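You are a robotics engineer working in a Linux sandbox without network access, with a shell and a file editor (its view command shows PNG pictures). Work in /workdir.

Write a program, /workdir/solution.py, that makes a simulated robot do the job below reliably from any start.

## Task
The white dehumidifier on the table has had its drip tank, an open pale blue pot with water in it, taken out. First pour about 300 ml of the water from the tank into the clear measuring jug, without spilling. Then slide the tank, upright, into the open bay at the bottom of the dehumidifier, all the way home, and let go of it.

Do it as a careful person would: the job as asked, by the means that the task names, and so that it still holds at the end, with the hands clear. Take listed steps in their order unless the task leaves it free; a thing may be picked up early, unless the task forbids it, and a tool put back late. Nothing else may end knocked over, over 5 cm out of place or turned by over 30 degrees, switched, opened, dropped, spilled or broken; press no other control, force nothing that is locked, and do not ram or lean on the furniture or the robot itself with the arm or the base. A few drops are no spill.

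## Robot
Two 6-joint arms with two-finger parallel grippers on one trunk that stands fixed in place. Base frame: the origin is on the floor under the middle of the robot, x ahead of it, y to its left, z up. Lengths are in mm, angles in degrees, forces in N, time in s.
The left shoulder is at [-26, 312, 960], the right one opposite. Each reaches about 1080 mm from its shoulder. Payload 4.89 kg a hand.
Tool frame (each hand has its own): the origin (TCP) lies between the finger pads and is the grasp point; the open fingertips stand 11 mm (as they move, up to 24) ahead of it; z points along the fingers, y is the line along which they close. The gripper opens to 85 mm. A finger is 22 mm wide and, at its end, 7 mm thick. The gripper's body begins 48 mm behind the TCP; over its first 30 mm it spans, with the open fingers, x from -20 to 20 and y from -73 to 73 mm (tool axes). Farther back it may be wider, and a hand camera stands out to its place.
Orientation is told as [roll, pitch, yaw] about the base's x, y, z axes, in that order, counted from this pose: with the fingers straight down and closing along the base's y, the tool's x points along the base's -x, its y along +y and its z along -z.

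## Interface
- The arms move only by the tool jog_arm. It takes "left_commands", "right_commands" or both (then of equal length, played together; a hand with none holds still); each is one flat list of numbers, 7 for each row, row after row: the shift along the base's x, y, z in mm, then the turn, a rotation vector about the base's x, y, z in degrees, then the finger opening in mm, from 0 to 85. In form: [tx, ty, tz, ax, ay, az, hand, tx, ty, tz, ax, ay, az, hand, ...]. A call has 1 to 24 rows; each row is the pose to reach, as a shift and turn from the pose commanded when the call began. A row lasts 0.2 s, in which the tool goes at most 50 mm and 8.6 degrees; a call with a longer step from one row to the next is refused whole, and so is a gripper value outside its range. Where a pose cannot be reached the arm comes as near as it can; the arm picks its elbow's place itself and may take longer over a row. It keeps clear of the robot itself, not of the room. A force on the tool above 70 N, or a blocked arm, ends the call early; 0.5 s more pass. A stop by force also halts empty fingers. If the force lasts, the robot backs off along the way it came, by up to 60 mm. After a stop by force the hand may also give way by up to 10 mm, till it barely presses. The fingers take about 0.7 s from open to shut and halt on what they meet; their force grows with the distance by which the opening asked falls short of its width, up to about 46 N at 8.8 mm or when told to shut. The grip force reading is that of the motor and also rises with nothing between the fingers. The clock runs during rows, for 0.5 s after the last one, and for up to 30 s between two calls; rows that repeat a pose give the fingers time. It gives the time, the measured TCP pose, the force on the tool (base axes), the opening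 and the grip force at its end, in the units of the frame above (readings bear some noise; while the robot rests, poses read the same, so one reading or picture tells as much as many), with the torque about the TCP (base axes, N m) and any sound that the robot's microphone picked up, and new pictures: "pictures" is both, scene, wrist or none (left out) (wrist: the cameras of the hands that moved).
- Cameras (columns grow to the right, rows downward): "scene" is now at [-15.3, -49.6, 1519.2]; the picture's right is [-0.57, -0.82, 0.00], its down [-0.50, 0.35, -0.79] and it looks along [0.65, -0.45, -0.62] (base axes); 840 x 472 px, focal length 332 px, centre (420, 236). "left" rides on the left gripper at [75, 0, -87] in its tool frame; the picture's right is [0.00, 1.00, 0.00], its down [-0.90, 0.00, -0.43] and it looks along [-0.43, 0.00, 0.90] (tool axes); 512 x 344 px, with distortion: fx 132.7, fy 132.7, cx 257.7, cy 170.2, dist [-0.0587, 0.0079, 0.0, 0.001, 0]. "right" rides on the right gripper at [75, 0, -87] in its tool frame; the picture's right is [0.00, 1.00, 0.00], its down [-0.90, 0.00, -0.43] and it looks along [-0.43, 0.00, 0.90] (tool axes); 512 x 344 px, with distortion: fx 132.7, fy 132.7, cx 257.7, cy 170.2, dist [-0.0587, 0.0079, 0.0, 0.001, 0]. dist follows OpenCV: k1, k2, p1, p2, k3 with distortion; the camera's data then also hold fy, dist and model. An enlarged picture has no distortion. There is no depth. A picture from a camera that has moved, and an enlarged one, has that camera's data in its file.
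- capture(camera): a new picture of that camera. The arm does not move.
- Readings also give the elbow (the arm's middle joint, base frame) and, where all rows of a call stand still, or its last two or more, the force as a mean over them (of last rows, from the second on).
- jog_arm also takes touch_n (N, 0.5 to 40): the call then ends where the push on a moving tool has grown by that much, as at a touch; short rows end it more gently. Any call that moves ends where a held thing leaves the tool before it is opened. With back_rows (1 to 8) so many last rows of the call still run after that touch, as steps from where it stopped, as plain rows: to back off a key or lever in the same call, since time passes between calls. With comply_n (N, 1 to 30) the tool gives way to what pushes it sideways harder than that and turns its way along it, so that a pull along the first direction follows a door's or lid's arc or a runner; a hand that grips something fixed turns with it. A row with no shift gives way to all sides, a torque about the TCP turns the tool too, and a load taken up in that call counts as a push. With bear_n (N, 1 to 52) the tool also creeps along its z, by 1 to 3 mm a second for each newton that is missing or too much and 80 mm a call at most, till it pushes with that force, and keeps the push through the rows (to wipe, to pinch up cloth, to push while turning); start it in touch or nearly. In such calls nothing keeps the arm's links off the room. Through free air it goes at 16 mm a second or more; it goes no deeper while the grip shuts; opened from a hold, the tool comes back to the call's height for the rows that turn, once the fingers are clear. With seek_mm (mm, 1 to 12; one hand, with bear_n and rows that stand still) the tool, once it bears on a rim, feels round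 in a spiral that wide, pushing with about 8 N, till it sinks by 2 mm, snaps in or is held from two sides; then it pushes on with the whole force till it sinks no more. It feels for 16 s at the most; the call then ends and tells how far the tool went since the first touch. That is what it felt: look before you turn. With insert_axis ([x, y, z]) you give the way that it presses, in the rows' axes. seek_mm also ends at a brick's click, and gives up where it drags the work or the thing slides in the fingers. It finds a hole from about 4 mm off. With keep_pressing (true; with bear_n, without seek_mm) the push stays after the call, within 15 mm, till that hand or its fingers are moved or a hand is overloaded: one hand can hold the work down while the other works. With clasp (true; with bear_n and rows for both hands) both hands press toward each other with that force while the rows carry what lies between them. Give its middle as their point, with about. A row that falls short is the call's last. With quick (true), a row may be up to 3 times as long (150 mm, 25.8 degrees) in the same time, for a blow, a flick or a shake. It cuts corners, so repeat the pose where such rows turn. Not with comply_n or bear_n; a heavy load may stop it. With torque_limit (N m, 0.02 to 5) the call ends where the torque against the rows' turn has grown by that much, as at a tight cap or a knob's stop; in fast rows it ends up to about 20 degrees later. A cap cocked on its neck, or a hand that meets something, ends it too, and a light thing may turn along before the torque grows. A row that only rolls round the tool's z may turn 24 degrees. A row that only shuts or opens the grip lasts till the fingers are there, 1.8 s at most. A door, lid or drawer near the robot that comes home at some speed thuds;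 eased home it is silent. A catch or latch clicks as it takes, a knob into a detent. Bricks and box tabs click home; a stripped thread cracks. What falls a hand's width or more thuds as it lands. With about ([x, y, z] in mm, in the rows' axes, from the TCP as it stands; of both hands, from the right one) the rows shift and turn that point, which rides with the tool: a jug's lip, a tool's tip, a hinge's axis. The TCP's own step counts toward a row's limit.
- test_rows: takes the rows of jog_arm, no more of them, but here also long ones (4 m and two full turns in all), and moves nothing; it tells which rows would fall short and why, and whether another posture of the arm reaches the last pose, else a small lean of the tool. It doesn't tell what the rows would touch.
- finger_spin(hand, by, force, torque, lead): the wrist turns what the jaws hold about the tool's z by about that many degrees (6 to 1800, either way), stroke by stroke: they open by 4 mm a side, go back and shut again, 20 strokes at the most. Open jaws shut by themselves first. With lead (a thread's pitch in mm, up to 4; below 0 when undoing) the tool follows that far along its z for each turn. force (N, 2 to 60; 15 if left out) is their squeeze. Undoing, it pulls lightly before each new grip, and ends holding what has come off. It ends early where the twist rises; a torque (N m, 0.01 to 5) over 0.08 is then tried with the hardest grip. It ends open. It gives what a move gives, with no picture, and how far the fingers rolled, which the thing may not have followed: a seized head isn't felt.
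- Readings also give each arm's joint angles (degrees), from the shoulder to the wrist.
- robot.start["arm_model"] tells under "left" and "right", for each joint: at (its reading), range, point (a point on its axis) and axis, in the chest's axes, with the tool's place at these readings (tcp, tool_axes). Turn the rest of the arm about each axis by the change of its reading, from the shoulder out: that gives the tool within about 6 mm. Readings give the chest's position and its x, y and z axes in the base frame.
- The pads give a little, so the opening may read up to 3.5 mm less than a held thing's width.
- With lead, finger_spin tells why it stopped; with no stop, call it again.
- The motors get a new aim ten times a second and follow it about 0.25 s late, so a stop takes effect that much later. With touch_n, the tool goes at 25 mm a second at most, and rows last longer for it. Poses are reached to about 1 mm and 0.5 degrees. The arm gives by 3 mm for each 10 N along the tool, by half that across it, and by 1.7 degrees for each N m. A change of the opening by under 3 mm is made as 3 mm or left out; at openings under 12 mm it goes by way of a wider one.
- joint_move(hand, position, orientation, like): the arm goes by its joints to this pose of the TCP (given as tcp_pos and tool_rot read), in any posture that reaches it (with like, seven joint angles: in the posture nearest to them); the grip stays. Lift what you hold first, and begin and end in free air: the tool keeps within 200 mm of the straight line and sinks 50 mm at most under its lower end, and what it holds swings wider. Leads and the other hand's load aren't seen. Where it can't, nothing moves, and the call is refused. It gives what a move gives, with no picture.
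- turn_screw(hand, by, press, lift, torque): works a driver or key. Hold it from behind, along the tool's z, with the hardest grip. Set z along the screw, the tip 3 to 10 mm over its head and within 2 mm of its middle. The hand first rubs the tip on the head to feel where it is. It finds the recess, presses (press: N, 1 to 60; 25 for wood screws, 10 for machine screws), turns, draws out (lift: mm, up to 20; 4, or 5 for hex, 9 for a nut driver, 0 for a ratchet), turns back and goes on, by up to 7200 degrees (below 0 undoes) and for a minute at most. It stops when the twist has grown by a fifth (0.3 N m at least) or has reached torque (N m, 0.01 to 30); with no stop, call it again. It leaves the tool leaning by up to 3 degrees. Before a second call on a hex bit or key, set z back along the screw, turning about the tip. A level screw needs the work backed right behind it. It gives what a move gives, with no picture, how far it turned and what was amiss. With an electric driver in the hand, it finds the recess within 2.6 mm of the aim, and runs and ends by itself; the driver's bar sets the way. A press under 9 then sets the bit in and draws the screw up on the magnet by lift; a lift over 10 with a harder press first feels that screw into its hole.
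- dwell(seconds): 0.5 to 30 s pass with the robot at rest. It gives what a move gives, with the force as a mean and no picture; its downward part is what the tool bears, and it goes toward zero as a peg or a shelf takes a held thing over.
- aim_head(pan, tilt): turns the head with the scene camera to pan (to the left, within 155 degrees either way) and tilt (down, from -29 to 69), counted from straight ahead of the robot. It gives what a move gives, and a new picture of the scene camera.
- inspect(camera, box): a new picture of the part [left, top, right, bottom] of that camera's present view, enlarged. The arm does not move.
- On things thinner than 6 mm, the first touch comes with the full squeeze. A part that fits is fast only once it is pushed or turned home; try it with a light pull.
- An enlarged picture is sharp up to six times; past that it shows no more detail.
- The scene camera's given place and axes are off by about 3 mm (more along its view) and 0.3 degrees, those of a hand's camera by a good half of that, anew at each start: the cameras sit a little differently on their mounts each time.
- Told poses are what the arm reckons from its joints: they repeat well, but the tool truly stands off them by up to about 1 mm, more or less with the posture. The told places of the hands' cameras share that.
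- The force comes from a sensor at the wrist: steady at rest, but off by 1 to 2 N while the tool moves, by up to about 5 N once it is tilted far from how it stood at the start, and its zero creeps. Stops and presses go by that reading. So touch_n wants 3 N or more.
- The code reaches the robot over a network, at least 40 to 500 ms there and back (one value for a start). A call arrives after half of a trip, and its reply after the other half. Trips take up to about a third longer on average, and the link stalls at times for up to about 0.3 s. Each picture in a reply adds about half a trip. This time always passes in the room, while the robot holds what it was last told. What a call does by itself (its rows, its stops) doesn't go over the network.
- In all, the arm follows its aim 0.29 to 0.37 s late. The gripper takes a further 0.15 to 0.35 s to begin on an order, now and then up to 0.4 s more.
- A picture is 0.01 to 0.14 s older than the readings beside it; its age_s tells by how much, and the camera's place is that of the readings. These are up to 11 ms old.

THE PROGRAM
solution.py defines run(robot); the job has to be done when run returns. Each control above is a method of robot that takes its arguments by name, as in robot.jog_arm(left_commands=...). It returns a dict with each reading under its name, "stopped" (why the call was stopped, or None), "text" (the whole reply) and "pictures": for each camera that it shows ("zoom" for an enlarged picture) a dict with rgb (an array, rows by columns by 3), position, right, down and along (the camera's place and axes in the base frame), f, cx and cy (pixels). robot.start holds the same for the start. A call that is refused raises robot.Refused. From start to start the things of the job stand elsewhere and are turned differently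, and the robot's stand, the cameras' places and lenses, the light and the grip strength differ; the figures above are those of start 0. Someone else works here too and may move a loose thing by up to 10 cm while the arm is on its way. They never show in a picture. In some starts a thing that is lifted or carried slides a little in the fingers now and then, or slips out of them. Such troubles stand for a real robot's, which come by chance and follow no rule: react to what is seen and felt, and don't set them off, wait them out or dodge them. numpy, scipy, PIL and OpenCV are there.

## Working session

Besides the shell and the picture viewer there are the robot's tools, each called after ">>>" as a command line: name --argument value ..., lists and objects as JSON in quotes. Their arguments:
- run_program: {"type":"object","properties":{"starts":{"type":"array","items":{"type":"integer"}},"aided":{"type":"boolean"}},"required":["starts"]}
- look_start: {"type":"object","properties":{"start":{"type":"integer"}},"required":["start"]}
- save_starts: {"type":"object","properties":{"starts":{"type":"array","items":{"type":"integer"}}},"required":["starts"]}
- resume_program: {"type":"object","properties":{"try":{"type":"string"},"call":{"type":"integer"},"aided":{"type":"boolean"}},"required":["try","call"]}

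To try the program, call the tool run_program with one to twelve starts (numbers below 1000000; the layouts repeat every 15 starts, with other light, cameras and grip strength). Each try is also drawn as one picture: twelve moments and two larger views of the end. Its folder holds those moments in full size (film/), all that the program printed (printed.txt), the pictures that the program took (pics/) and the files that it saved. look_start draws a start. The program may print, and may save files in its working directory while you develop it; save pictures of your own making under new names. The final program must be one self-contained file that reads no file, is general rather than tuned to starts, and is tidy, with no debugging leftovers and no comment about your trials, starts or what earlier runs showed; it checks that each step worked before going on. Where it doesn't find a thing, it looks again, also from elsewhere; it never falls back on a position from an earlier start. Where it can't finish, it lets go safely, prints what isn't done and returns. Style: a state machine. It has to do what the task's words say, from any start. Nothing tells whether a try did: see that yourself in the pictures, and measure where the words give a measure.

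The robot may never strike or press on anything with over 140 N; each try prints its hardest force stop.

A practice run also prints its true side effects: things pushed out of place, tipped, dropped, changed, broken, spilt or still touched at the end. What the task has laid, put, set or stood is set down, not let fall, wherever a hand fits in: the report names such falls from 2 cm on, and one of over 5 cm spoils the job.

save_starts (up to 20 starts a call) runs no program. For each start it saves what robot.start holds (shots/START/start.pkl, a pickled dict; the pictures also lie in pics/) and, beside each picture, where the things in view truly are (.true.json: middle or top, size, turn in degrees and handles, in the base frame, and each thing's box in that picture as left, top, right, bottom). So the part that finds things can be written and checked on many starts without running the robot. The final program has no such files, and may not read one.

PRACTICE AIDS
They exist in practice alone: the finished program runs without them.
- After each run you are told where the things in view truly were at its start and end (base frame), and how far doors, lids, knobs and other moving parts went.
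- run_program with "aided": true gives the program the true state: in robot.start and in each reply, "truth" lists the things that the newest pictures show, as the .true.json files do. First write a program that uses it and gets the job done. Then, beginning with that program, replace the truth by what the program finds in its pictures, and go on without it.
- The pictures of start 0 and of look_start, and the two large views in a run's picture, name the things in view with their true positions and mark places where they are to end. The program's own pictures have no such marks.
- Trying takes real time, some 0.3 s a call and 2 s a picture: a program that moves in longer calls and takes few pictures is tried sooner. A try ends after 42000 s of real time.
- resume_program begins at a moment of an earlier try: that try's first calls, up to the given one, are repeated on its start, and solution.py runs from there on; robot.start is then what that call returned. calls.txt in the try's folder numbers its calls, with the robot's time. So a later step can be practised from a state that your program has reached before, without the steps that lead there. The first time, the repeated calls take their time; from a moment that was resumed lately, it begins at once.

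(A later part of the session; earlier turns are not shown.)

View /workdir/w/m0.png

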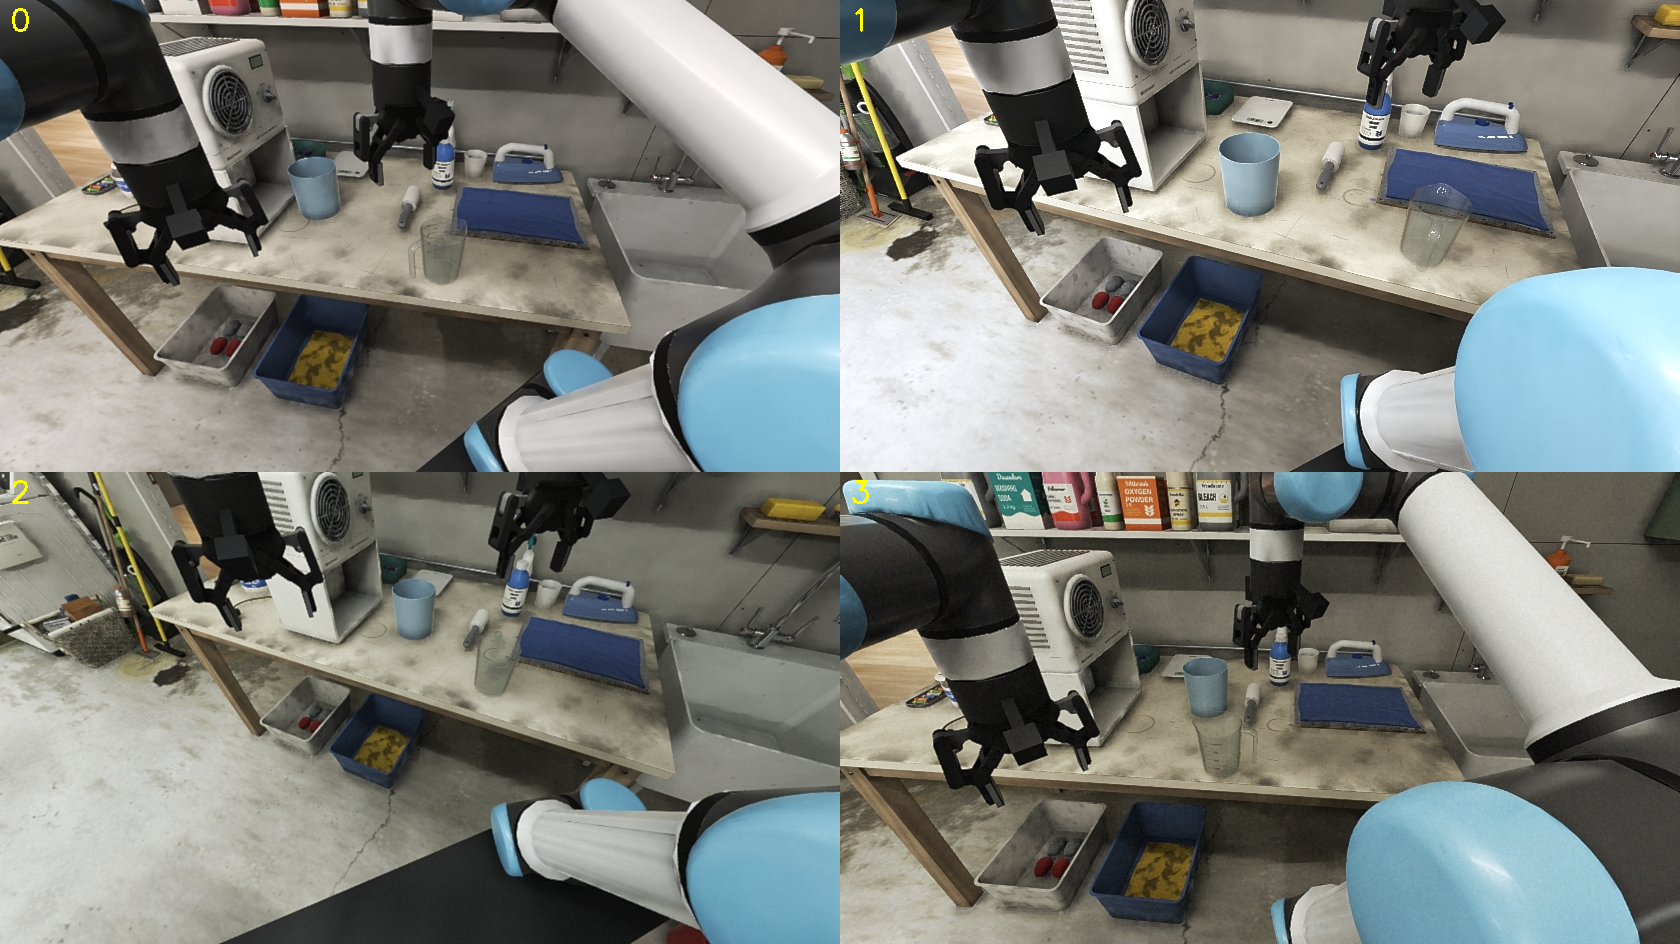

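View /workdir/w/m1.png

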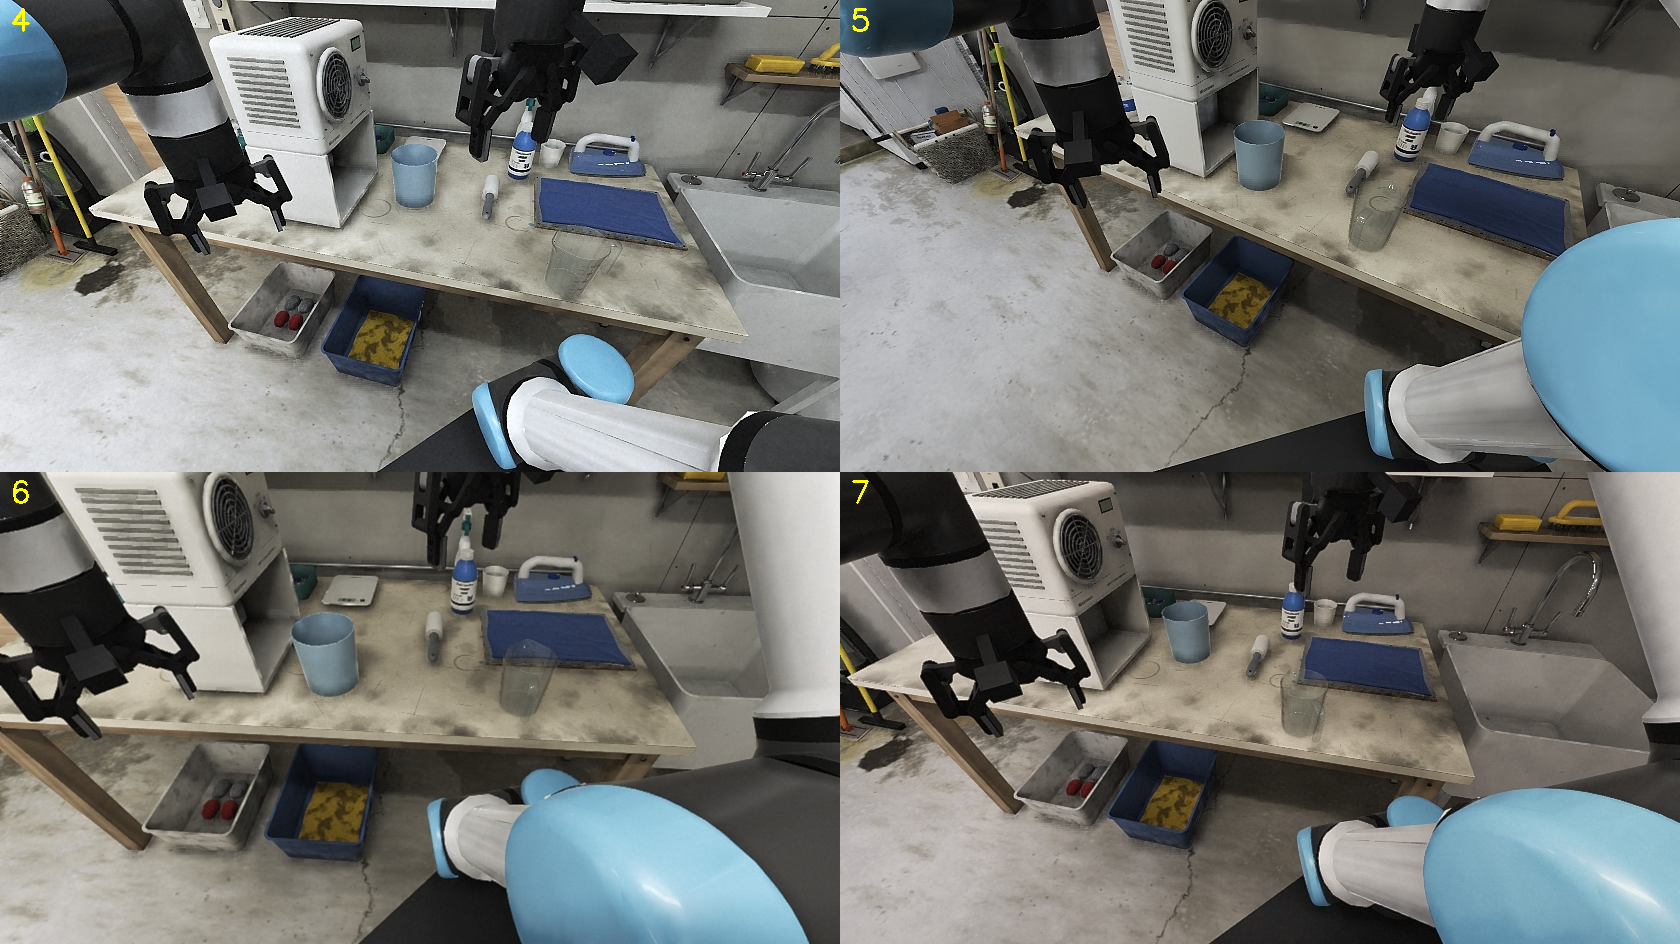

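View /workdir/w/m2.png

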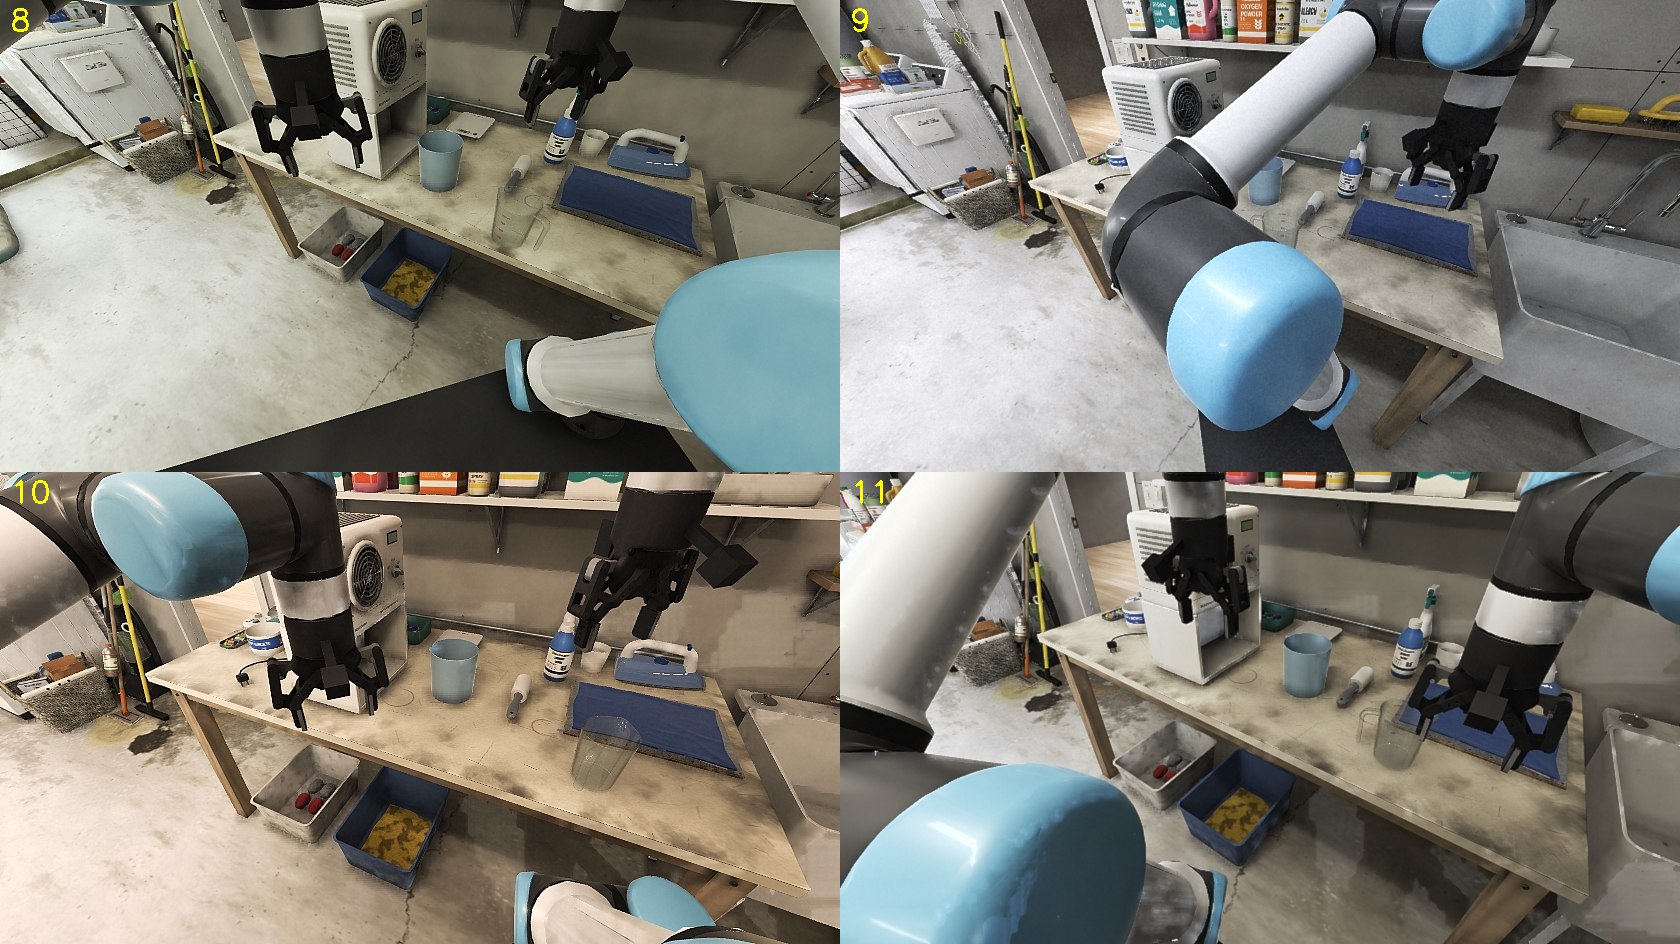

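View /workdir/w/m3.png

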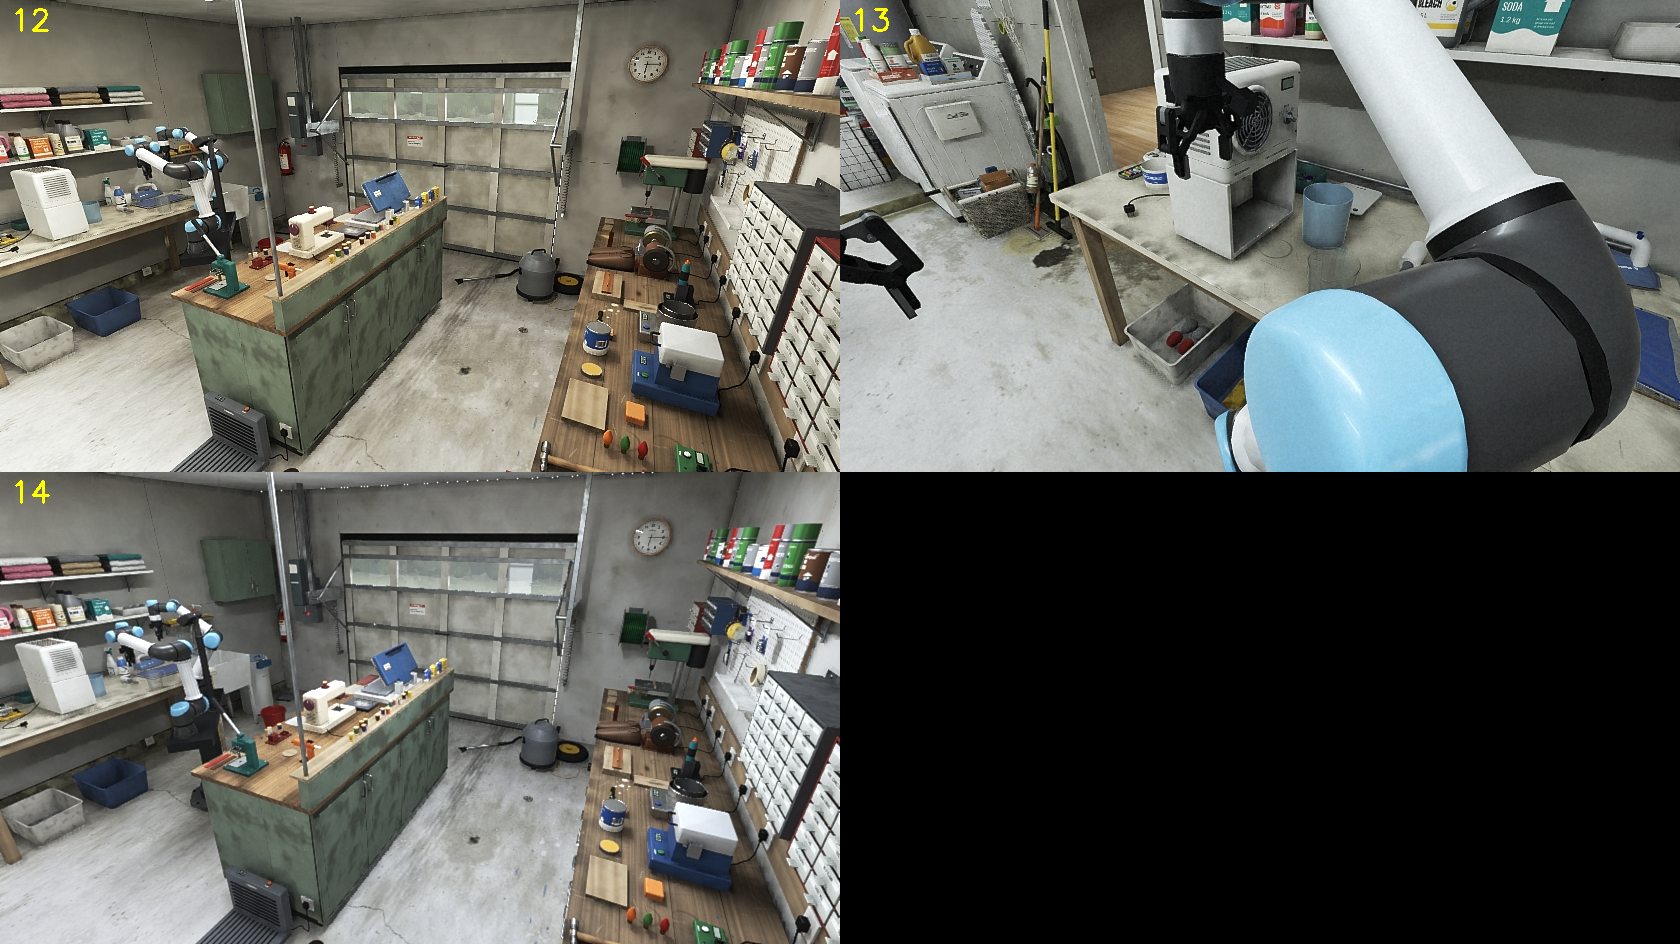

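>>> look_start --start 9

```text
time: 0.0
left_tcp_pos: [373.1, 418.7, 1262.1]
left_tool_rot: [0.0, 0.0, 0.0]
left_force: [0.0, 0.0, 0.0]
left_ft_torque: [0.0, 0.0, 0.0]
left_opening: 85.1
left_grip_force: 0.0
left_joint angles: [-25.1, -24.5, 0.0, 90.8, 66.3, 90.0, -25.1]
left_elbow: [-97.1, 339.1, 1347.0]
right_tcp_pos: [388.3, 4.5, 1292.8]
right_tool_rot: [0.0, 0.0, 0.0]
right_force: [0.0, 0.0, 0.0]
right_ft_torque: [0.0, 0.0, 0.0]
right_opening: 85.1
right_grip_force: 0.0
right_joint angles: [37.8, 8.0, 0.0, 58.9, 66.9, 90.0, 37.9]
right_elbow: [101.9, -378.1, 1380.9]
chest position: [-0.1, -0.1, 959.9]
chest axes: [[1.0, 0.0, 0.0], [0.0, 1.0, 0.0], [0.0, 0.0, 1.0]]
head pan, tilt: [72.6, 38.5]
pictures: runs/002_start9/pics/000_scene.png, runs/002_start9/pics/000_right.png, runs/002_start9/pics/000_left.png
```

```bash
cd /workdir; for i in 9 11 12 13 14; do echo == $i; cat shots/$i/pics/000_left.true.json; echo; cat shots/$i/pics/000_right.true.json; echo; done; python3 -c "
import pickle,json,numpy as np,cv2
for i in range(15):
    s=pickle.load(open(f'shots/{i}/start.pkl','rb'))
    print(i,s['left_joint angles'],s['right_joint angles'])
ims=[]
for i in (9,11,12,13,14,3):
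    s=pickle.load(open(f'shots/{i}/start.pkl','rb'))
    ims.append(np.vstack([s['pictures']['left']['rgb'],s['pictures']['right']['rgb']]))
cv2.imwrite('w/a.png',np.vstack([np.hstack(ims[:3]),np.hstack(ims[3:])])[...,::-1])
"
```

```text
== 9
{"time_s": 0.0, "things": [{"name": "dehumidifier tank", "centre": [278.0, 1098.0, 960.0], "size": [150.0, 146.0, 160.0], "yaw": -15.0, "tilt": 0, "foot_top_z": [880.0, 1040.0], "box": [428, 72, 527, 137]}, {"name": "measuring jug", "centre": [200.0, 742.0, 952.0], "size": [173.0, 120.0, 145.0], "yaw": 145.0, "tilt": 0, "foot_top_z": [880.0, 1025.0], "handles": [[134.0, 788.0, 960.0]], "box": [340, 18, 443, 103]}]}
{"time_s": 0.0, "things": [{"name": "dehumidifier tank", "centre": [278.0, 1098.0, 960.0], "size": [150.0, 146.0, 160.0], "yaw": -15.0, "tilt": 0, "foot_top_z": [880.0, 1040.0]}, {"name": "measuring jug", "centre": [200.0, 742.0, 952.0], "size": [173.0, 120.0, 145.0], "yaw": 145.0, "tilt": 0, "foot_top_z": [880.0, 1025.0], "handles": [[134.0, 788.0, 960.0]], "box": [451, 48, 530, 99]}]}
== 11
{"time_s": 0.0, "things": [{"name": "dehumidifier tank", "centre": [884.0, 510.0, 960.0], "size": [150.0, 146.0, 160.0], "yaw": 14.0, "tilt": 0, "foot_top_z": [880.0, 1040.0], "box": [260, 219, 296, 263]}, {"name": "measuring jug", "centre": [721.0, 170.0, 952.0], "size": [173.0, 120.0, 145.0], "yaw": 111.0, "tilt": 0, "foot_top_z": [880.0, 1025.0], "handles": [[692.0, 245.0, 960.0]], "box": [201, 203, 219, 236]}, {"name": "dehumidifier bay", "top": [850.0, 865.0, 910.0], "size": [300.0, 170.0], "yaw": 0.0}]}
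{"time_s": 0.0, "things": [{"name": "dehumidifier tank", "centre": [884.0, 510.0, 960.0], "size": [150.0, 146.0, 160.0], "yaw": 14.0, "tilt": 0, "foot_top_z": [880.0, 1040.0], "box": [351, 223, 390, 277]}, {"name": "measuring jug", "centre": [721.0, 170.0, 952.0], "size": [173.0, 120.0, 145.0], "yaw": 111.0, "tilt": 0, "foot_top_z": [880.0, 1025.0], "handles": [[692.0, 245.0, 960.0]], "box": [274, 203, 316, 252]}, {"name": "dehumidifier bay", "top": [850.0, 865.0, 910.0], "size": [300.0, 170.0], "yaw": 0.0}]}
== 12
{"time_s": 0.0, "things": [{"name": "dehumidifier tank", "centre": [974.0, -364.0, 960.0], "size": [150.0, 146.0, 160.0], "yaw": 129.0, "tilt": 0, "foot_top_z": [880.0, 1040.0], "box": [164, 231, 208, 270]}, {"name": "measuring jug", "centre": [448.0, -479.0, 952.0], "size": [173.0, 120.0, 145.0], "yaw": -101.0, "tilt": 0, "foot_top_z": [880.0, 1025.0], "handles": [[433.0, -558.0, 960.0]], "box": [84, 135, 157, 179]}, {"name": "dehumidifier bay", "top": [1071.0, -130.0, 910.0], "size": [300.0, 170.0], "yaw": -45.0}, {"name": "driver charger", "centre": [-2518.0, 2262.0, 936.0], "size": [120.0, 140.0, 112.0], "yaw": 45.0, "tilt": 0, "foot_top_z": [880.0, 992.0]}]}
{"time_s": 0.0, "things": [{"name": "dehumidifier tank", "centre": [974.0, -364.0, 960.0], "size": [150.0, 146.0, 160.0], "yaw": 129.0, "tilt": 0, "foot_top_z": [880.0, 1040.0], "box": [242, 231, 269, 256]}, {"name": "measuring jug", "centre": [448.0, -479.0, 952.0], "size": [173.0, 120.0, 145.0], "yaw": -101.0, "tilt": 0, "foot_top_z": [880.0, 1025.0], "handles": [[433.0, -558.0, 960.0]], "box": [198, 148, 246, 189]}, {"name": "dehumidifier bay", "top": [1071.0, -130.0, 910.0], "size": [300.0, 170.0], "yaw": -45.0}, {"name": "driver charger", "centre": [-2518.0, 2262.0, 936.0], "size": [120.0, 140.0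, 112.0], "yaw": 45.0, "tilt": 0, "foot_top_z": [880.0, 992.0]}]}
== 13
{"time_s": 0.0, "things": [{"name": "dehumidifier tank", "centre": [383.0, -963.0, 960.0], "size": [150.0, 146.0, 160.0], "yaw": 14.0, "tilt": 0, "foot_top_z": [880.0, 1040.0], "box": [-5, 114, 42, 157]}, {"name": "measuring jug", "centre": [225.0, -704.0, 952.0], "size": [173.0, 120.0, 145.0], "yaw": -77.0, "tilt": 0, "foot_top_z": [880.0, 1025.0], "handles": [[244.0, -782.0, 960.0]], "box": [-11, 46, 77, 101]}, {"name": "dehumidifier bay", "top": [615.0, -850.0, 910.0], "size": [300.0, 170.0], "yaw": -90.0}, {"name": "dehumidifier fan", "centre": [525.0, -780.0, 1270.0], "moves": "turns", "axis": [-1.0, 0.0, 0.0], "pivot": [525.0, -780.0, 1270.0], "now": -0.0, "shut_open": [0.0, 360.0]}]}
{"time_s": 0.0, "things": [{"name": "dehumidifier tank", "centre": [383.0, -963.0, 960.0], "size": [150.0, 146.0, 160.0], "yaw": 14.0, "tilt": 0, "foot_top_z": [880.0, 1040.0], "box": [63, 121, 148, 173]}, {"name": "measuring jug", "centre": [225.0, -704.0, 952.0], "size": [173.0, 120.0, 145.0], "yaw": -77.0, "tilt": 0, "foot_top_z": [880.0, 1025.0], "handles": [[244.0, -782.0, 960.0]], "box": [131, 57, 202, 114]}, {"name": "dehumidifier bay", "top": [615.0, -850.0, 910.0], "size": [300.0, 170.0], "yaw": -90.0}, {"name": "dehumidifier fan", "centre": [525.0, -780.0, 1270.0], "moves": "turns", "axis": [-1.0, 0.0, 0.0], "pivot": [525.0, -780.0, 1270.0], "now": -0.0, "shut_open": [0.0, 360.0], "box": [-4, 228, 124, 313]}]}
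== 14
{"time_s": 0.0, "things": [{"name": "dehumidifier tank", "centre": [825.0, -457.0, 960.0], "size": [150.0, 146.0, 160.0], "yaw": -90.0, "tilt": 0, "foot_top_z": [880.0, 1040.0], "box": [132, 214, 175, 268]}, {"name": "measuring jug", "centre": [388.0, -512.0, 952.0], "size": [173.0, 120.0, 145.0], "yaw": -141.0, "tilt": 0, "foot_top_z": [880.0, 1025.0], "handles": [[326.0, -562.0, 960.0]], "box": [27, 112, 131, 171]}, {"name": "dehumidifier bay", "top": [930.0, -272.0, 910.0], "size": [300.0, 170.0], "yaw": -45.0}, {"name": "driver charger", "centre": [-2660.0, 2120.0, 936.0], "size": [120.0, 140.0, 112.0], "yaw": 45.0, "tilt": 0, "foot_top_z": [880.0, 992.0]}]}
{"time_s": 0.0, "things": [{"name": "dehumidifier tank", "centre": [825.0, -457.0, 960.0], "size": [150.0, 146.0, 160.0], "yaw": -90.0, "tilt": 0, "foot_top_z": [880.0, 1040.0], "box": [212, 222, 244, 264]}, {"name": "measuring jug", "centre": [388.0, -512.0, 952.0], "size": [173.0, 120.0, 145.0], "yaw": -141.0, "tilt": 0, "foot_top_z": [880.0, 1025.0], "handles": [[326.0, -562.0, 960.0]], "box": [183, 150, 226, 196]}, {"name": "dehumidifier bay", "top": [930.0, -272.0, 910.0], "size": [300.0, 170.0], "yaw": -45.0}, {"name": "driver charger", "centre": [-2660.0, 2120.0, 936.0], "size": [120.0, 140.0, 112.0], "yaw": 45.0, "tilt": 0, "foot_top_z": [880.0, 992.0]}]}
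0 [38.5, 6.0, 0.0, 70.0, 76.0, 90.1, 38.5] [-0.9, -19.3, 0.0, 83.5, 64.3, 90.1, -1.0]
1 [37.4, 4.7, 0.0, 71.3, 76.1, 90.0, 37.4] [-26.2, -22.5, 0.0, 82.4, 60.0, 90.0, -26.3]
2 [35.2, 4.9, 0.0, 61.3, 66.2, 90.0, 35.2] [-11.1, -23.9, 0.0, 79.9, 56.2, 89.9, -11.2]
3 [42.2, 10.8, 0.0, 64.3, 75.1, 90.0, 42.2] [-25.0, -22.4, 0.0, 83.7, 61.4, 90.0, -25.2]
4 [37.5, 5.1, 0.0, 70.9, 76.0, 89.9, 37.6] [-8.2, -31.4, 0.0, 76.8, 45.3, 90.1, -8.1]
5 [30.9, -3.4, 0.0, 79.6, 76.2, 90.0, 31.0] [-18.2, -14.8, 0.0, 85.1, 70.2, 89.9, -18.3]
6 [38.5, 6.2, 0.0, 69.7, 75.9, 90.0, 38.5] [-29.7, -31.3, 0.0, 79.0, 47.8, 90.0, -29.7]
7 [35.3, 2.0, 0.0, 74.2, 76.3, 90.0, 35.3] [-20.3, -26.6, 0.0, 76.1, 49.5, 90.0, -20.3]
8 [35.7, 3.9, 0.0, 66.7, 70.8, 90.0, 35.7] [-15.7, -17.4, 0.0, 82.3, 65.1, 90.1, -15.6]
9 [-25.1, -24.5, 0.0, 90.8, 66.3, 90.0, -25.1] [37.8, 8.0, 0.0, 58.9, 66.9, 90.0, 37.9]
10 [41.9, 10.6, 0.0, 64.6, 75.2, 90.0, 42.0] [-29.7, -31.5, 0.0, 79.4, 48.1, 90.0, -29.7]
11 [-26.4, -22.6, 0.0, 83.1, 60.4, 90.0, -26.4] [40.4, 8.6, 0.0, 67.0, 75.6, 90.0, 40.4]
12 [38.5, 8.4, 0.0, 59.5, 68.0, 90.0, 38.6] [-16.3, -26.2, 0.0, 79.2, 53.2, 90.0, -16.3]
13 [39.2, 9.1, 0.0, 59.4, 68.6, 90.0, 39.2] [-31.1, -24.3, 0.0, 81.8, 57.7, 90.1, -31.1]
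14 [37.9, 5.4, 0.0, 70.6, 76.0, 90.0, 37.9] [-7.6, -32.4, 0.0, 79.5, 47.1, 90.0, -7.6]
```

View /workdir/w/a.png

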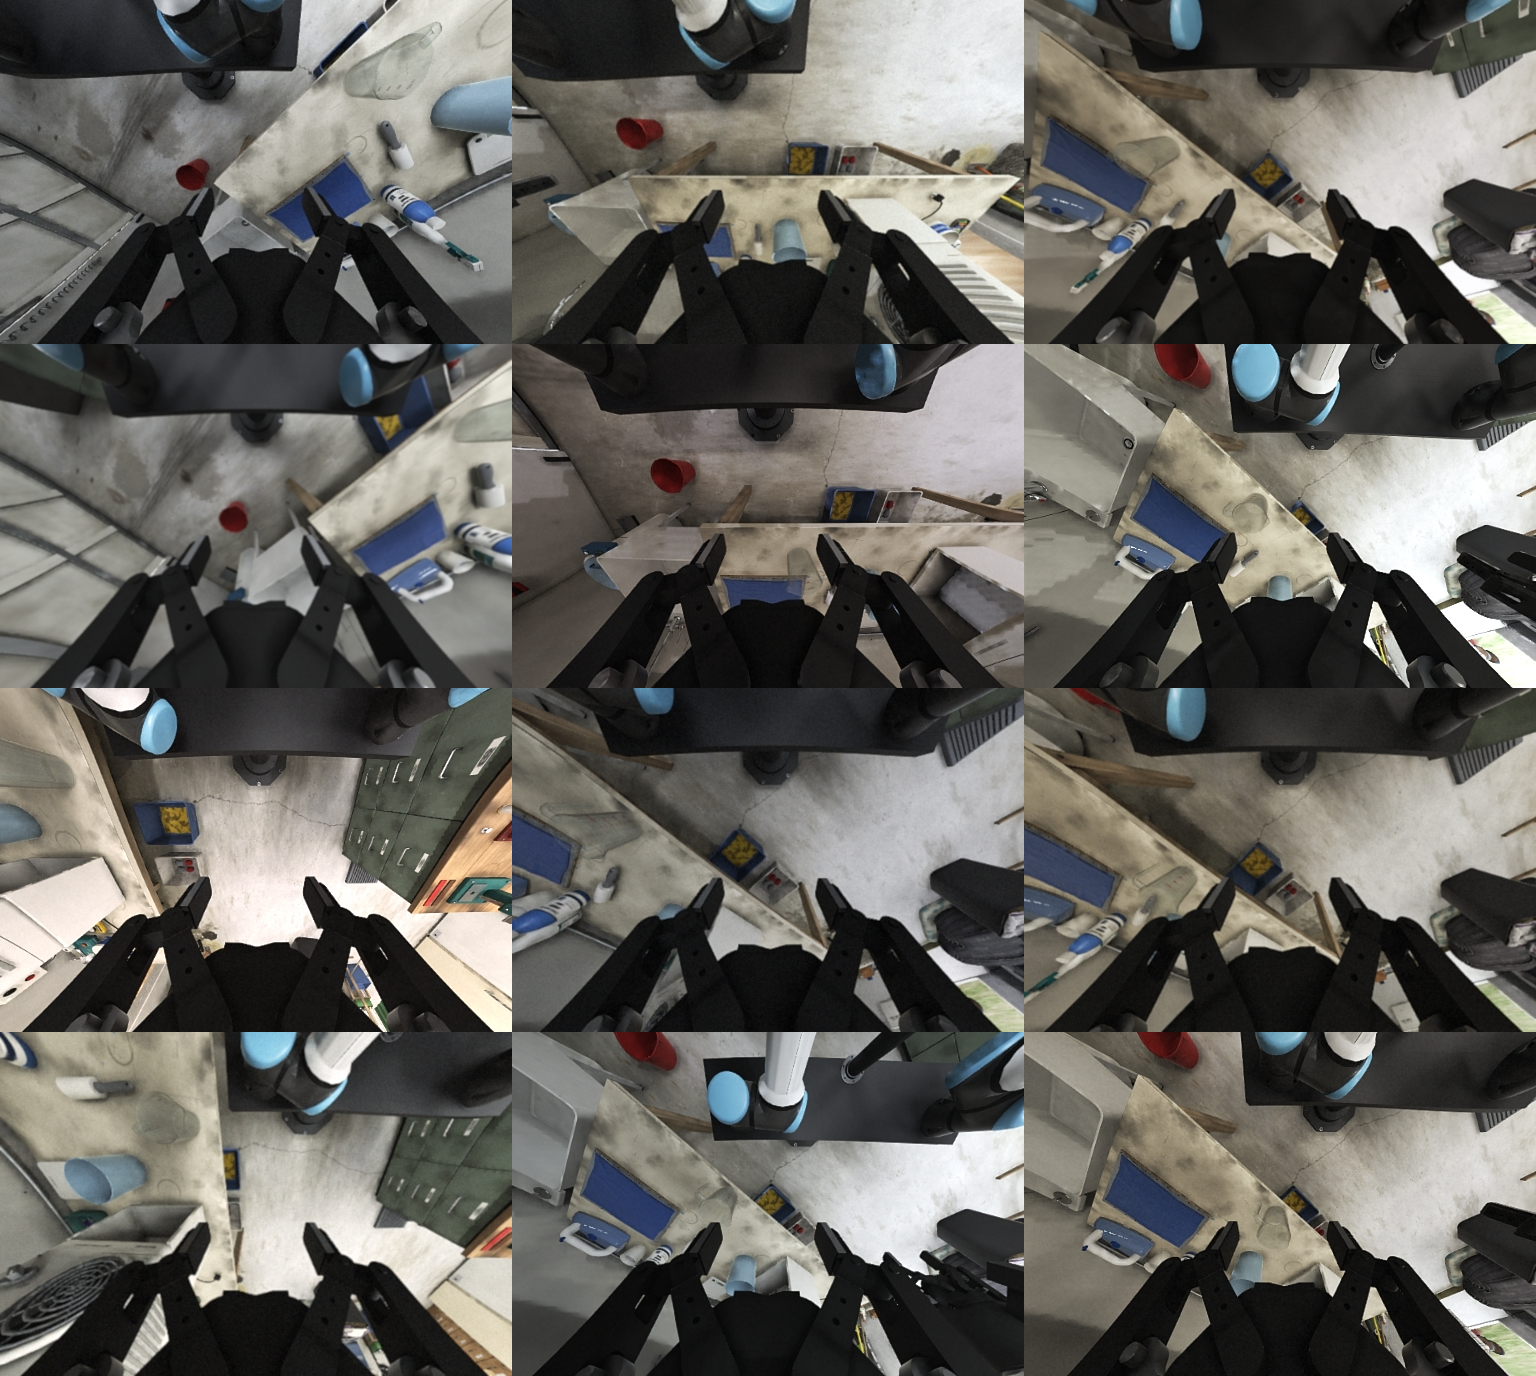

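>>> save_starts --starts '[15,16,17,18,19,20,21,22,23,24,25,26,27,28,29,39,54,42,44,43]'

```text
shots/15: start.pkl, pics/000_scene.true.json, pics/000_right.true.json, pics/000_left.true.json
shots/16: start.pkl, pics/000_scene.true.json, pics/000_right.true.json, pics/000_left.true.json
shots/17: start.pkl, pics/000_scene.true.json, pics/000_right.true.json, pics/000_left.true.json
shots/18: start.pkl, pics/000_scene.true.json, pics/000_right.true.json, pics/000_left.true.json
shots/19: start.pkl, pics/000_scene.true.json, pics/000_right.true.json, pics/000_left.true.json
shots/20: start.pkl, pics/000_scene.true.json, pics/000_right.true.json, pics/000_left.true.json
shots/21: start.pkl, pics/000_scene.true.json, pics/000_right.true.json, pics/000_left.true.json
shots/22: start.pkl, pics/000_scene.true.json, pics/000_right.true.json, pics/000_left.true.json
shots/23: start.pkl, pics/000_scene.true.json, pics/000_right.true.json, pics/000_left.true.json
shots/24: start.pkl, pics/000_scene.true.json, pics/000_right.true.json, pics/000_left.true.json
shots/25: start.pkl, pics/000_scene.true.json, pics/000_right.true.json, pics/000_left.true.json
shots/26: start.pkl, pics/000_scene.true.json, pics/000_right.true.json, pics/000_left.true.json
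shots/27: start.pkl, pics/000_scene.true.json, pics/000_right.true.json, pics/000_left.true.json
shots/28: start.pkl, pics/000_scene.true.json, pics/000_right.true.json, pics/000_left.true.json
shots/29: start.pkl, pics/000_scene.true.json, pics/000_right.true.json, pics/000_left.true.json
shots/39: start.pkl, pics/000_scene.true.json, pics/000_right.true.json, pics/000_left.true.json
shots/54: start.pkl, pics/000_scene.true.json, pics/000_right.true.json, pics/000_left.true.json
shots/42: start.pkl, pics/000_scene.true.json, pics/000_right.true.json, pics/000_left.true.json
shots/44: start.pkl, pics/000_scene.true.json, pics/000_right.true.json, pics/000_left.true.json
shots/43: start.pkl, pics/000_scene.true.json, pics/000_right.true.json, pics/000_left.true.json
```

```bash
cd /workdir; cat > w/lay.py <<'E'
import json,glob,numpy as np,pickle
for i in sorted(int(p.split('/')[1]) for p in glob.glob('shots/*')):
    T={}
    for c in ('scene','left','right'):
        for t in json.load(open(f'shots/{i}/pics/000_{c}.true.json'))['things']: T[t['name']]=t
    s=pickle.load(open(f'shots/{i}/start.pkl','rb'))
    if 'dehumidifier bay' not in T: print(i,T.keys(),T['dehumidifier tank']['centre'],T['measuring jug']['centre'],'head pan, tilt' in s); continue
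    b=T['dehumidifier bay']; a=np.radians(b['yaw']); o=np.array(b['top'][:2])
    v=np.array([np.cos(a),np.sin(a)]); u=np.array([np.sin(a),-np.cos(a)])
    f=lambda p:(round((np.array(p[:2])-o)@u),round((np.array(p[:2])-o)@v))
    print(i,i%15,b['yaw'],'robot',f([0,0]),'tank',f(T['dehumidifier tank']['centre']),'jug',f(T['measuring jug']['centre']),T['measuring jug']['yaw']-b['yaw'],T['dehumidifier tank']['size'],T['measuring jug']['size'],'head' if 'head pan, tilt' in s else s['pictures']['scene']['position'])
E
python3 w/lay.py
```

```text
0 0 -45.0 robot (665, -849) tank (199, 66) jug (643, -179) 134.0 [150.0, 146.0, 160.0] [173.0, 120.0, 145.0] head
1 1 -45.0 robot (615, -899) tank (338, -102) jug (778, -165) 176.0 [150.0, 146.0, 160.0] [173.0, 120.0, 145.0] head
2 2 -45.0 robot (665, -849) tank (287, 38) jug (624, -134) 14.0 [150.0, 146.0, 160.0] [173.0, 120.0, 145.0] head
3 3 -45.0 robot (565, -950) tank (353, 95) jug (468, -208) -96.0 [150.0, 146.0, 160.0] [173.0, 120.0, 145.0] head
4 4 -45.0 robot (465, -850) tank (252, 69) jug (741, -206) -71.0 [150.0, 146.0, 160.0] [173.0, 120.0, 145.0] head
5 5 -45.0 robot (665, -849) tank (226, -64) jug (607, -169) 171.0 [150.0, 146.0, 160.0] [173.0, 120.0, 145.0] head
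6 6 -45.0 robot (465, -850) tank (240, -92) jug (728, -168) 177.0 [150.0, 146.0, 160.0] [173.0, 120.0, 145.0] head
7 7 -45.0 robot (665, -849) tank (262, 105) jug (693, -194) 211.0 [150.0, 146.0, 160.0] [173.0, 120.0, 145.0] head
8 8 -45.0 robot (615, -850) tank (261, -54) jug (586, -207) -114.0 [150.0, 146.0, 160.0] [173.0, 120.0, 145.0] head
9 dict_keys(['dehumidifier tank', 'measuring jug']) [278.0, 1098.0, 960.0] [200.0, 742.0, 952.0] True
10 10 -45.0 robot (566, -850) tank (293, 71) jug (732, -152) 158.0 [150.0, 146.0, 160.0] [173.0, 120.0, 145.0] head
11 11 0.0 robot (865, -850) tank (355, 34) jug (695, -129) 111.0 [150.0, 146.0, 160.0] [173.0, 120.0, 145.0] head
12 12 -45.0 robot (665, -849) tank (234, 97) jug (687, -194) -56.0 [150.0, 146.0, 160.0] [173.0, 120.0, 145.0] [-612.6 3646.4 2003.7]
13 13 -90.0 robot (615, -850) tank (232, 113) jug (390, -146) 13.0 [150.0, 146.0, 160.0] [173.0, 120.0, 145.0] head
14 14 -45.0 robot (465, -850) tank (205, 57) jug (553, -214) -96.0 [150.0, 146.0, 160.0] [173.0, 120.0, 145.0] [-602.3 3463.6 2118.5]
15 0 -45.0 robot (665, -850) tank (198, 65) jug (642, -180) 134.0 [150.0, 146.0, 160.0] [173.0, 120.0, 145.0] head
16 1 -45.0 robot (615, -899) tank (338, -102) jug (778, -165) 176.0 [150.0, 146.0, 160.0] [173.0, 120.0, 145.0] head
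17 2 -45.0 robot (665, -849) tank (287, 38) jug (624, -134) 14.0 [150.0, 146.0, 160.0] [173.0, 120.0, 145.0] head
18 3 -45.0 robot (565, -950) tank (353, 95) jug (468, -208) -96.0 [150.0, 146.0, 160.0] [173.0, 120.0, 145.0] head
19 4 -45.0 robot (465, -850) tank (252, 69) jug (741, -206) -71.0 [150.0, 146.0, 160.0] [173.0, 120.0, 145.0] head
20 5 -45.0 robot (665, -849) tank (226, -64) jug (607, -169) 171.0 [150.0, 146.0, 160.0] [173.0, 120.0, 145.0] head
21 6 -45.0 robot (465, -850) tank (240, -92) jug (728, -168) 177.0 [150.0, 146.0, 160.0] [173.0, 120.0, 145.0] head
22 7 -45.0 robot (665, -850) tank (262, 105) jug (694, -194) 211.0 [150.0, 146.0, 160.0] [173.0, 120.0, 145.0] [-893.6 3583.1 2171.5]
23 8 -45.0 robot (615, -850) tank (262, -54) jug (586, -207) -114.0 [150.0, 146.0, 160.0] [173.0, 120.0, 145.0] head
24 dict_keys(['dehumidifier tank', 'measuring jug']) [278.0, 1098.0, 960.0] [200.0, 742.0, 952.0] True
25 10 -45.0 robot (566, -850) tank (293, 71) jug (732, -152) 158.0 [150.0, 146.0, 160.0] [173.0, 120.0, 145.0] head
26 11 0.0 robot (865, -850) tank (355, 34) jug (695, -129) 111.0 [150.0, 146.0, 160.0] [173.0, 120.0, 145.0] head
27 12 -45.0 robot (665, -849) tank (234, 97) jug (687, -194) -56.0 [150.0, 146.0, 160.0] [173.0, 120.0, 145.0] head
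28 13 -90.0 robot (615, -850) tank (232, 113) jug (390, -146) 13.0 [150.0, 146.0, 160.0] [173.0, 120.0, 145.0] head
29 14 -45.0 robot (465, -850) tank (205, 57) jug (553, -214) -96.0 [150.0, 146.0, 160.0] [173.0, 120.0, 145.0] head
39 dict_keys(['dehumidifier tank', 'measuring jug', 'driver charger']) [278.0, 1098.0, 960.0] [200.0, 742.0, 952.0] False
42 12 -45.0 robot (665, -850) tank (233, 96) jug (687, -194) -56.0 [150.0, 146.0, 160.0] [173.0, 120.0, 145.0] [-844.9 3651.5 1975.1]
43 13 -90.0 robot (615, -850) tank (232, 113) jug (390, -146) 13.0 [150.0, 146.0, 160.0] [173.0, 120.0, 145.0] head
44 14 -45.0 robot (465, -850) tank (205, 57) jug (553, -214) -96.0 [150.0, 146.0, 160.0] [173.0, 120.0, 145.0] head
54 dict_keys(['dehumidifier tank', 'measuring jug', 'driver charger']) [278.0, 1098.0, 960.0] [200.0, 742.0, 952.0] False
```

```bash
cd /workdir; cat > solution.py <<'E'
import numpy as np, pickle
def run(robot):
    out={}
    def keep(n,r):
        print(n, r['text'][:600])
        out[n]=r
    keep('a',robot.jog_arm(left_commands=sum([[-10*i,20*i,10*i,0,0,0,85] for i in range(1,11)],[]),pictures='scene'))
    s=robot.capture(camera='scene')
    keep('b',robot.inspect(camera='scene',box=[420,140,520,240]))
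    keep('c',robot.inspect(camera='scene',box=[500,210,620,310]))
    keep('d',robot.inspect(camera='scene',box=[280,90,460,230]))
    keep('e',robot.inspect(camera='left',box=[200,100,400,300]))
    keep('f',robot.test_rows(left_commands=[600,0,-100,0,0,0,85,900,0,-100,0,0,0,85]))
    for k,r in out.items():
        print(k,{kk:(vv if kk not in('pictures','text') else '') for kk,vv in r.items()})
        for c,p in r.get('pictures',{}).items(): print(c,{kk:(vv if kk!='rgb' else vv.shape) for kk,vv in p.items()})
    print(dir(robot))
E
```

```text
(no output)
```

>>> run_program --starts '[11]' --aided true

```text
start 11: the program ran to its end; ended at 7 s after 7 calls; force stops 0; side effects: none; picture: runs/004_start11/film.png
truly, at the start (base frame, mm): dehumidifier tank middle [884.0, 510.0, 960.0], turned 14.0 degrees; measuring jug middle [721.0, 170.0, 952.0], turned 111.0 degrees; dehumidifier bay top [850.0, 865.0, 910.0], turned 0.0 degrees
truly, at the end (base frame, mm): dehumidifier tank middle [884.0, 510.0, 960.0], turned 14.0 degrees; measuring jug middle [721.0, 170.0, 952.0], turned 111.0 degrees; dehumidifier bay top [850.0, 865.0, 910.0], turned 0.0 degrees
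measuring jug', 'centre': [721.0, 170.0, 952.0], 'size': [173.0, 120.0, 145.0], 'yaw': 111.0, 'tilt': 0, 'foot_top_z': [880.0, 1025.0], 'handles': [[692.0, 245.0, 960.0]]}, {'name': 'dehumidifier bay', 'top': [850.0, 865.0, 910.0], 'size': [300.0, 170.0], 'yaw': 0.0}], 'pictures': ''}
zoom {'position': array([ -14.9,   50.9, 1522.2]), 'right': array([ 0.5816, -0.8135,  0.    ]), 'down': array([-0.4796, -0.3428, -0.8078]), 'along': array([ 0.6571,  0.4698, -0.5895]), 'f': 1194.6, 'cx': 588.6, 'cy': 492.2, 'age_s': 0.035, 'rgb': (472, 840, 3)}
e {'stopped': None, 'text': '', '1.57 times; it has an f, cx and cy of its own': '', 'truth': [{'name': 'dehumidifier tank', 'centre': [884.0, 510.0, 960.0], 'size': [150.0, 146.0, 160.0], 'yaw': 14.0, 'tilt': 0, 'foot_top_z': [880.0, 1040.0]}, {'name': 'measuring jug', 'centre': [721.0, 170.0, 952.0], 'size': [173.0, 120.0, 145.0], 'yaw': 111.0, 'tilt': 0, 'foot_top_z': [880.0, 1025.0], 'handles': [[692.0, 245.0, 960.0]]}, {'name': 'dehumidifier bay', 'top': [850.0, 865.0, 910.0], 'size': [300.0, 170.0], 'yaw': 0.0}], 'pictures': ''}
zoom {'position': array([ 192.6,  621.5, 1492. ]), 'right': array([-1.6e-03,  1.0e+00, -8.0e-04]), 'down': array([0.9025, 0.0018, 0.4307]), 'along': array([ 0.4307, -0.    , -0.9025]), 'f': 209.0, 'cx': 180.9, 'cy': 119.3, 'age_s': 0.03, 'rgb': (346, 512, 3)}
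f {'stopped': None, 'text': '', 'left hand would fall short': 'row 1, 2 (row 1: joint 3 at its end (1 is at the shoulder); short by 188.0 mm and 0.0 degrees; no clear posture reaches the last pose from here)', 'truth': [{'name': 'dehumidifier tank', 'centre': [884.0, 510.0, 960.0], 'size': [150.0, 146.0, 160.0], 'yaw': 14.0, 'tilt': 0, 'foot_top_z': [880.0, 1040.0]}, {'name': 'measuring jug', 'centre': [721.0, 170.0, 952.0], 'size': [173.0, 120.0, 145.0], 'yaw': 111.0, 'tilt': 0, 'foot_top_z': [880.0, 1025.0], 'handles': [[692.0, 245.0, 960.0]]}, {'name': 'dehumidifier bay', 'top': [850.0, 865.0, 910.0], 'size': [300.0, 170.0], 'yaw': 0.0}], 'pictures': ''}
['Refused', '__class__', '__copy__', '__deepcopy__', '__delattr__', '__dict__', '__dir__', '__doc__', '__eq__', '__firstlineno__', '__format__', '__ge__', '__getattr__', '__getattribute__', '__getstate__', '__gt__', '__hash__', '__init__', '__init_subclass__', '__le__', '__lt__', '__module__', '__ne__', '__new__', '__reduce__', '__reduce_ex__', '__repr__', '__setattr__', '__sizeof__', '__static_attributes__', '__str__', '__subclasshook__', '__weakref__', '_answer', '_n', 'start']
```

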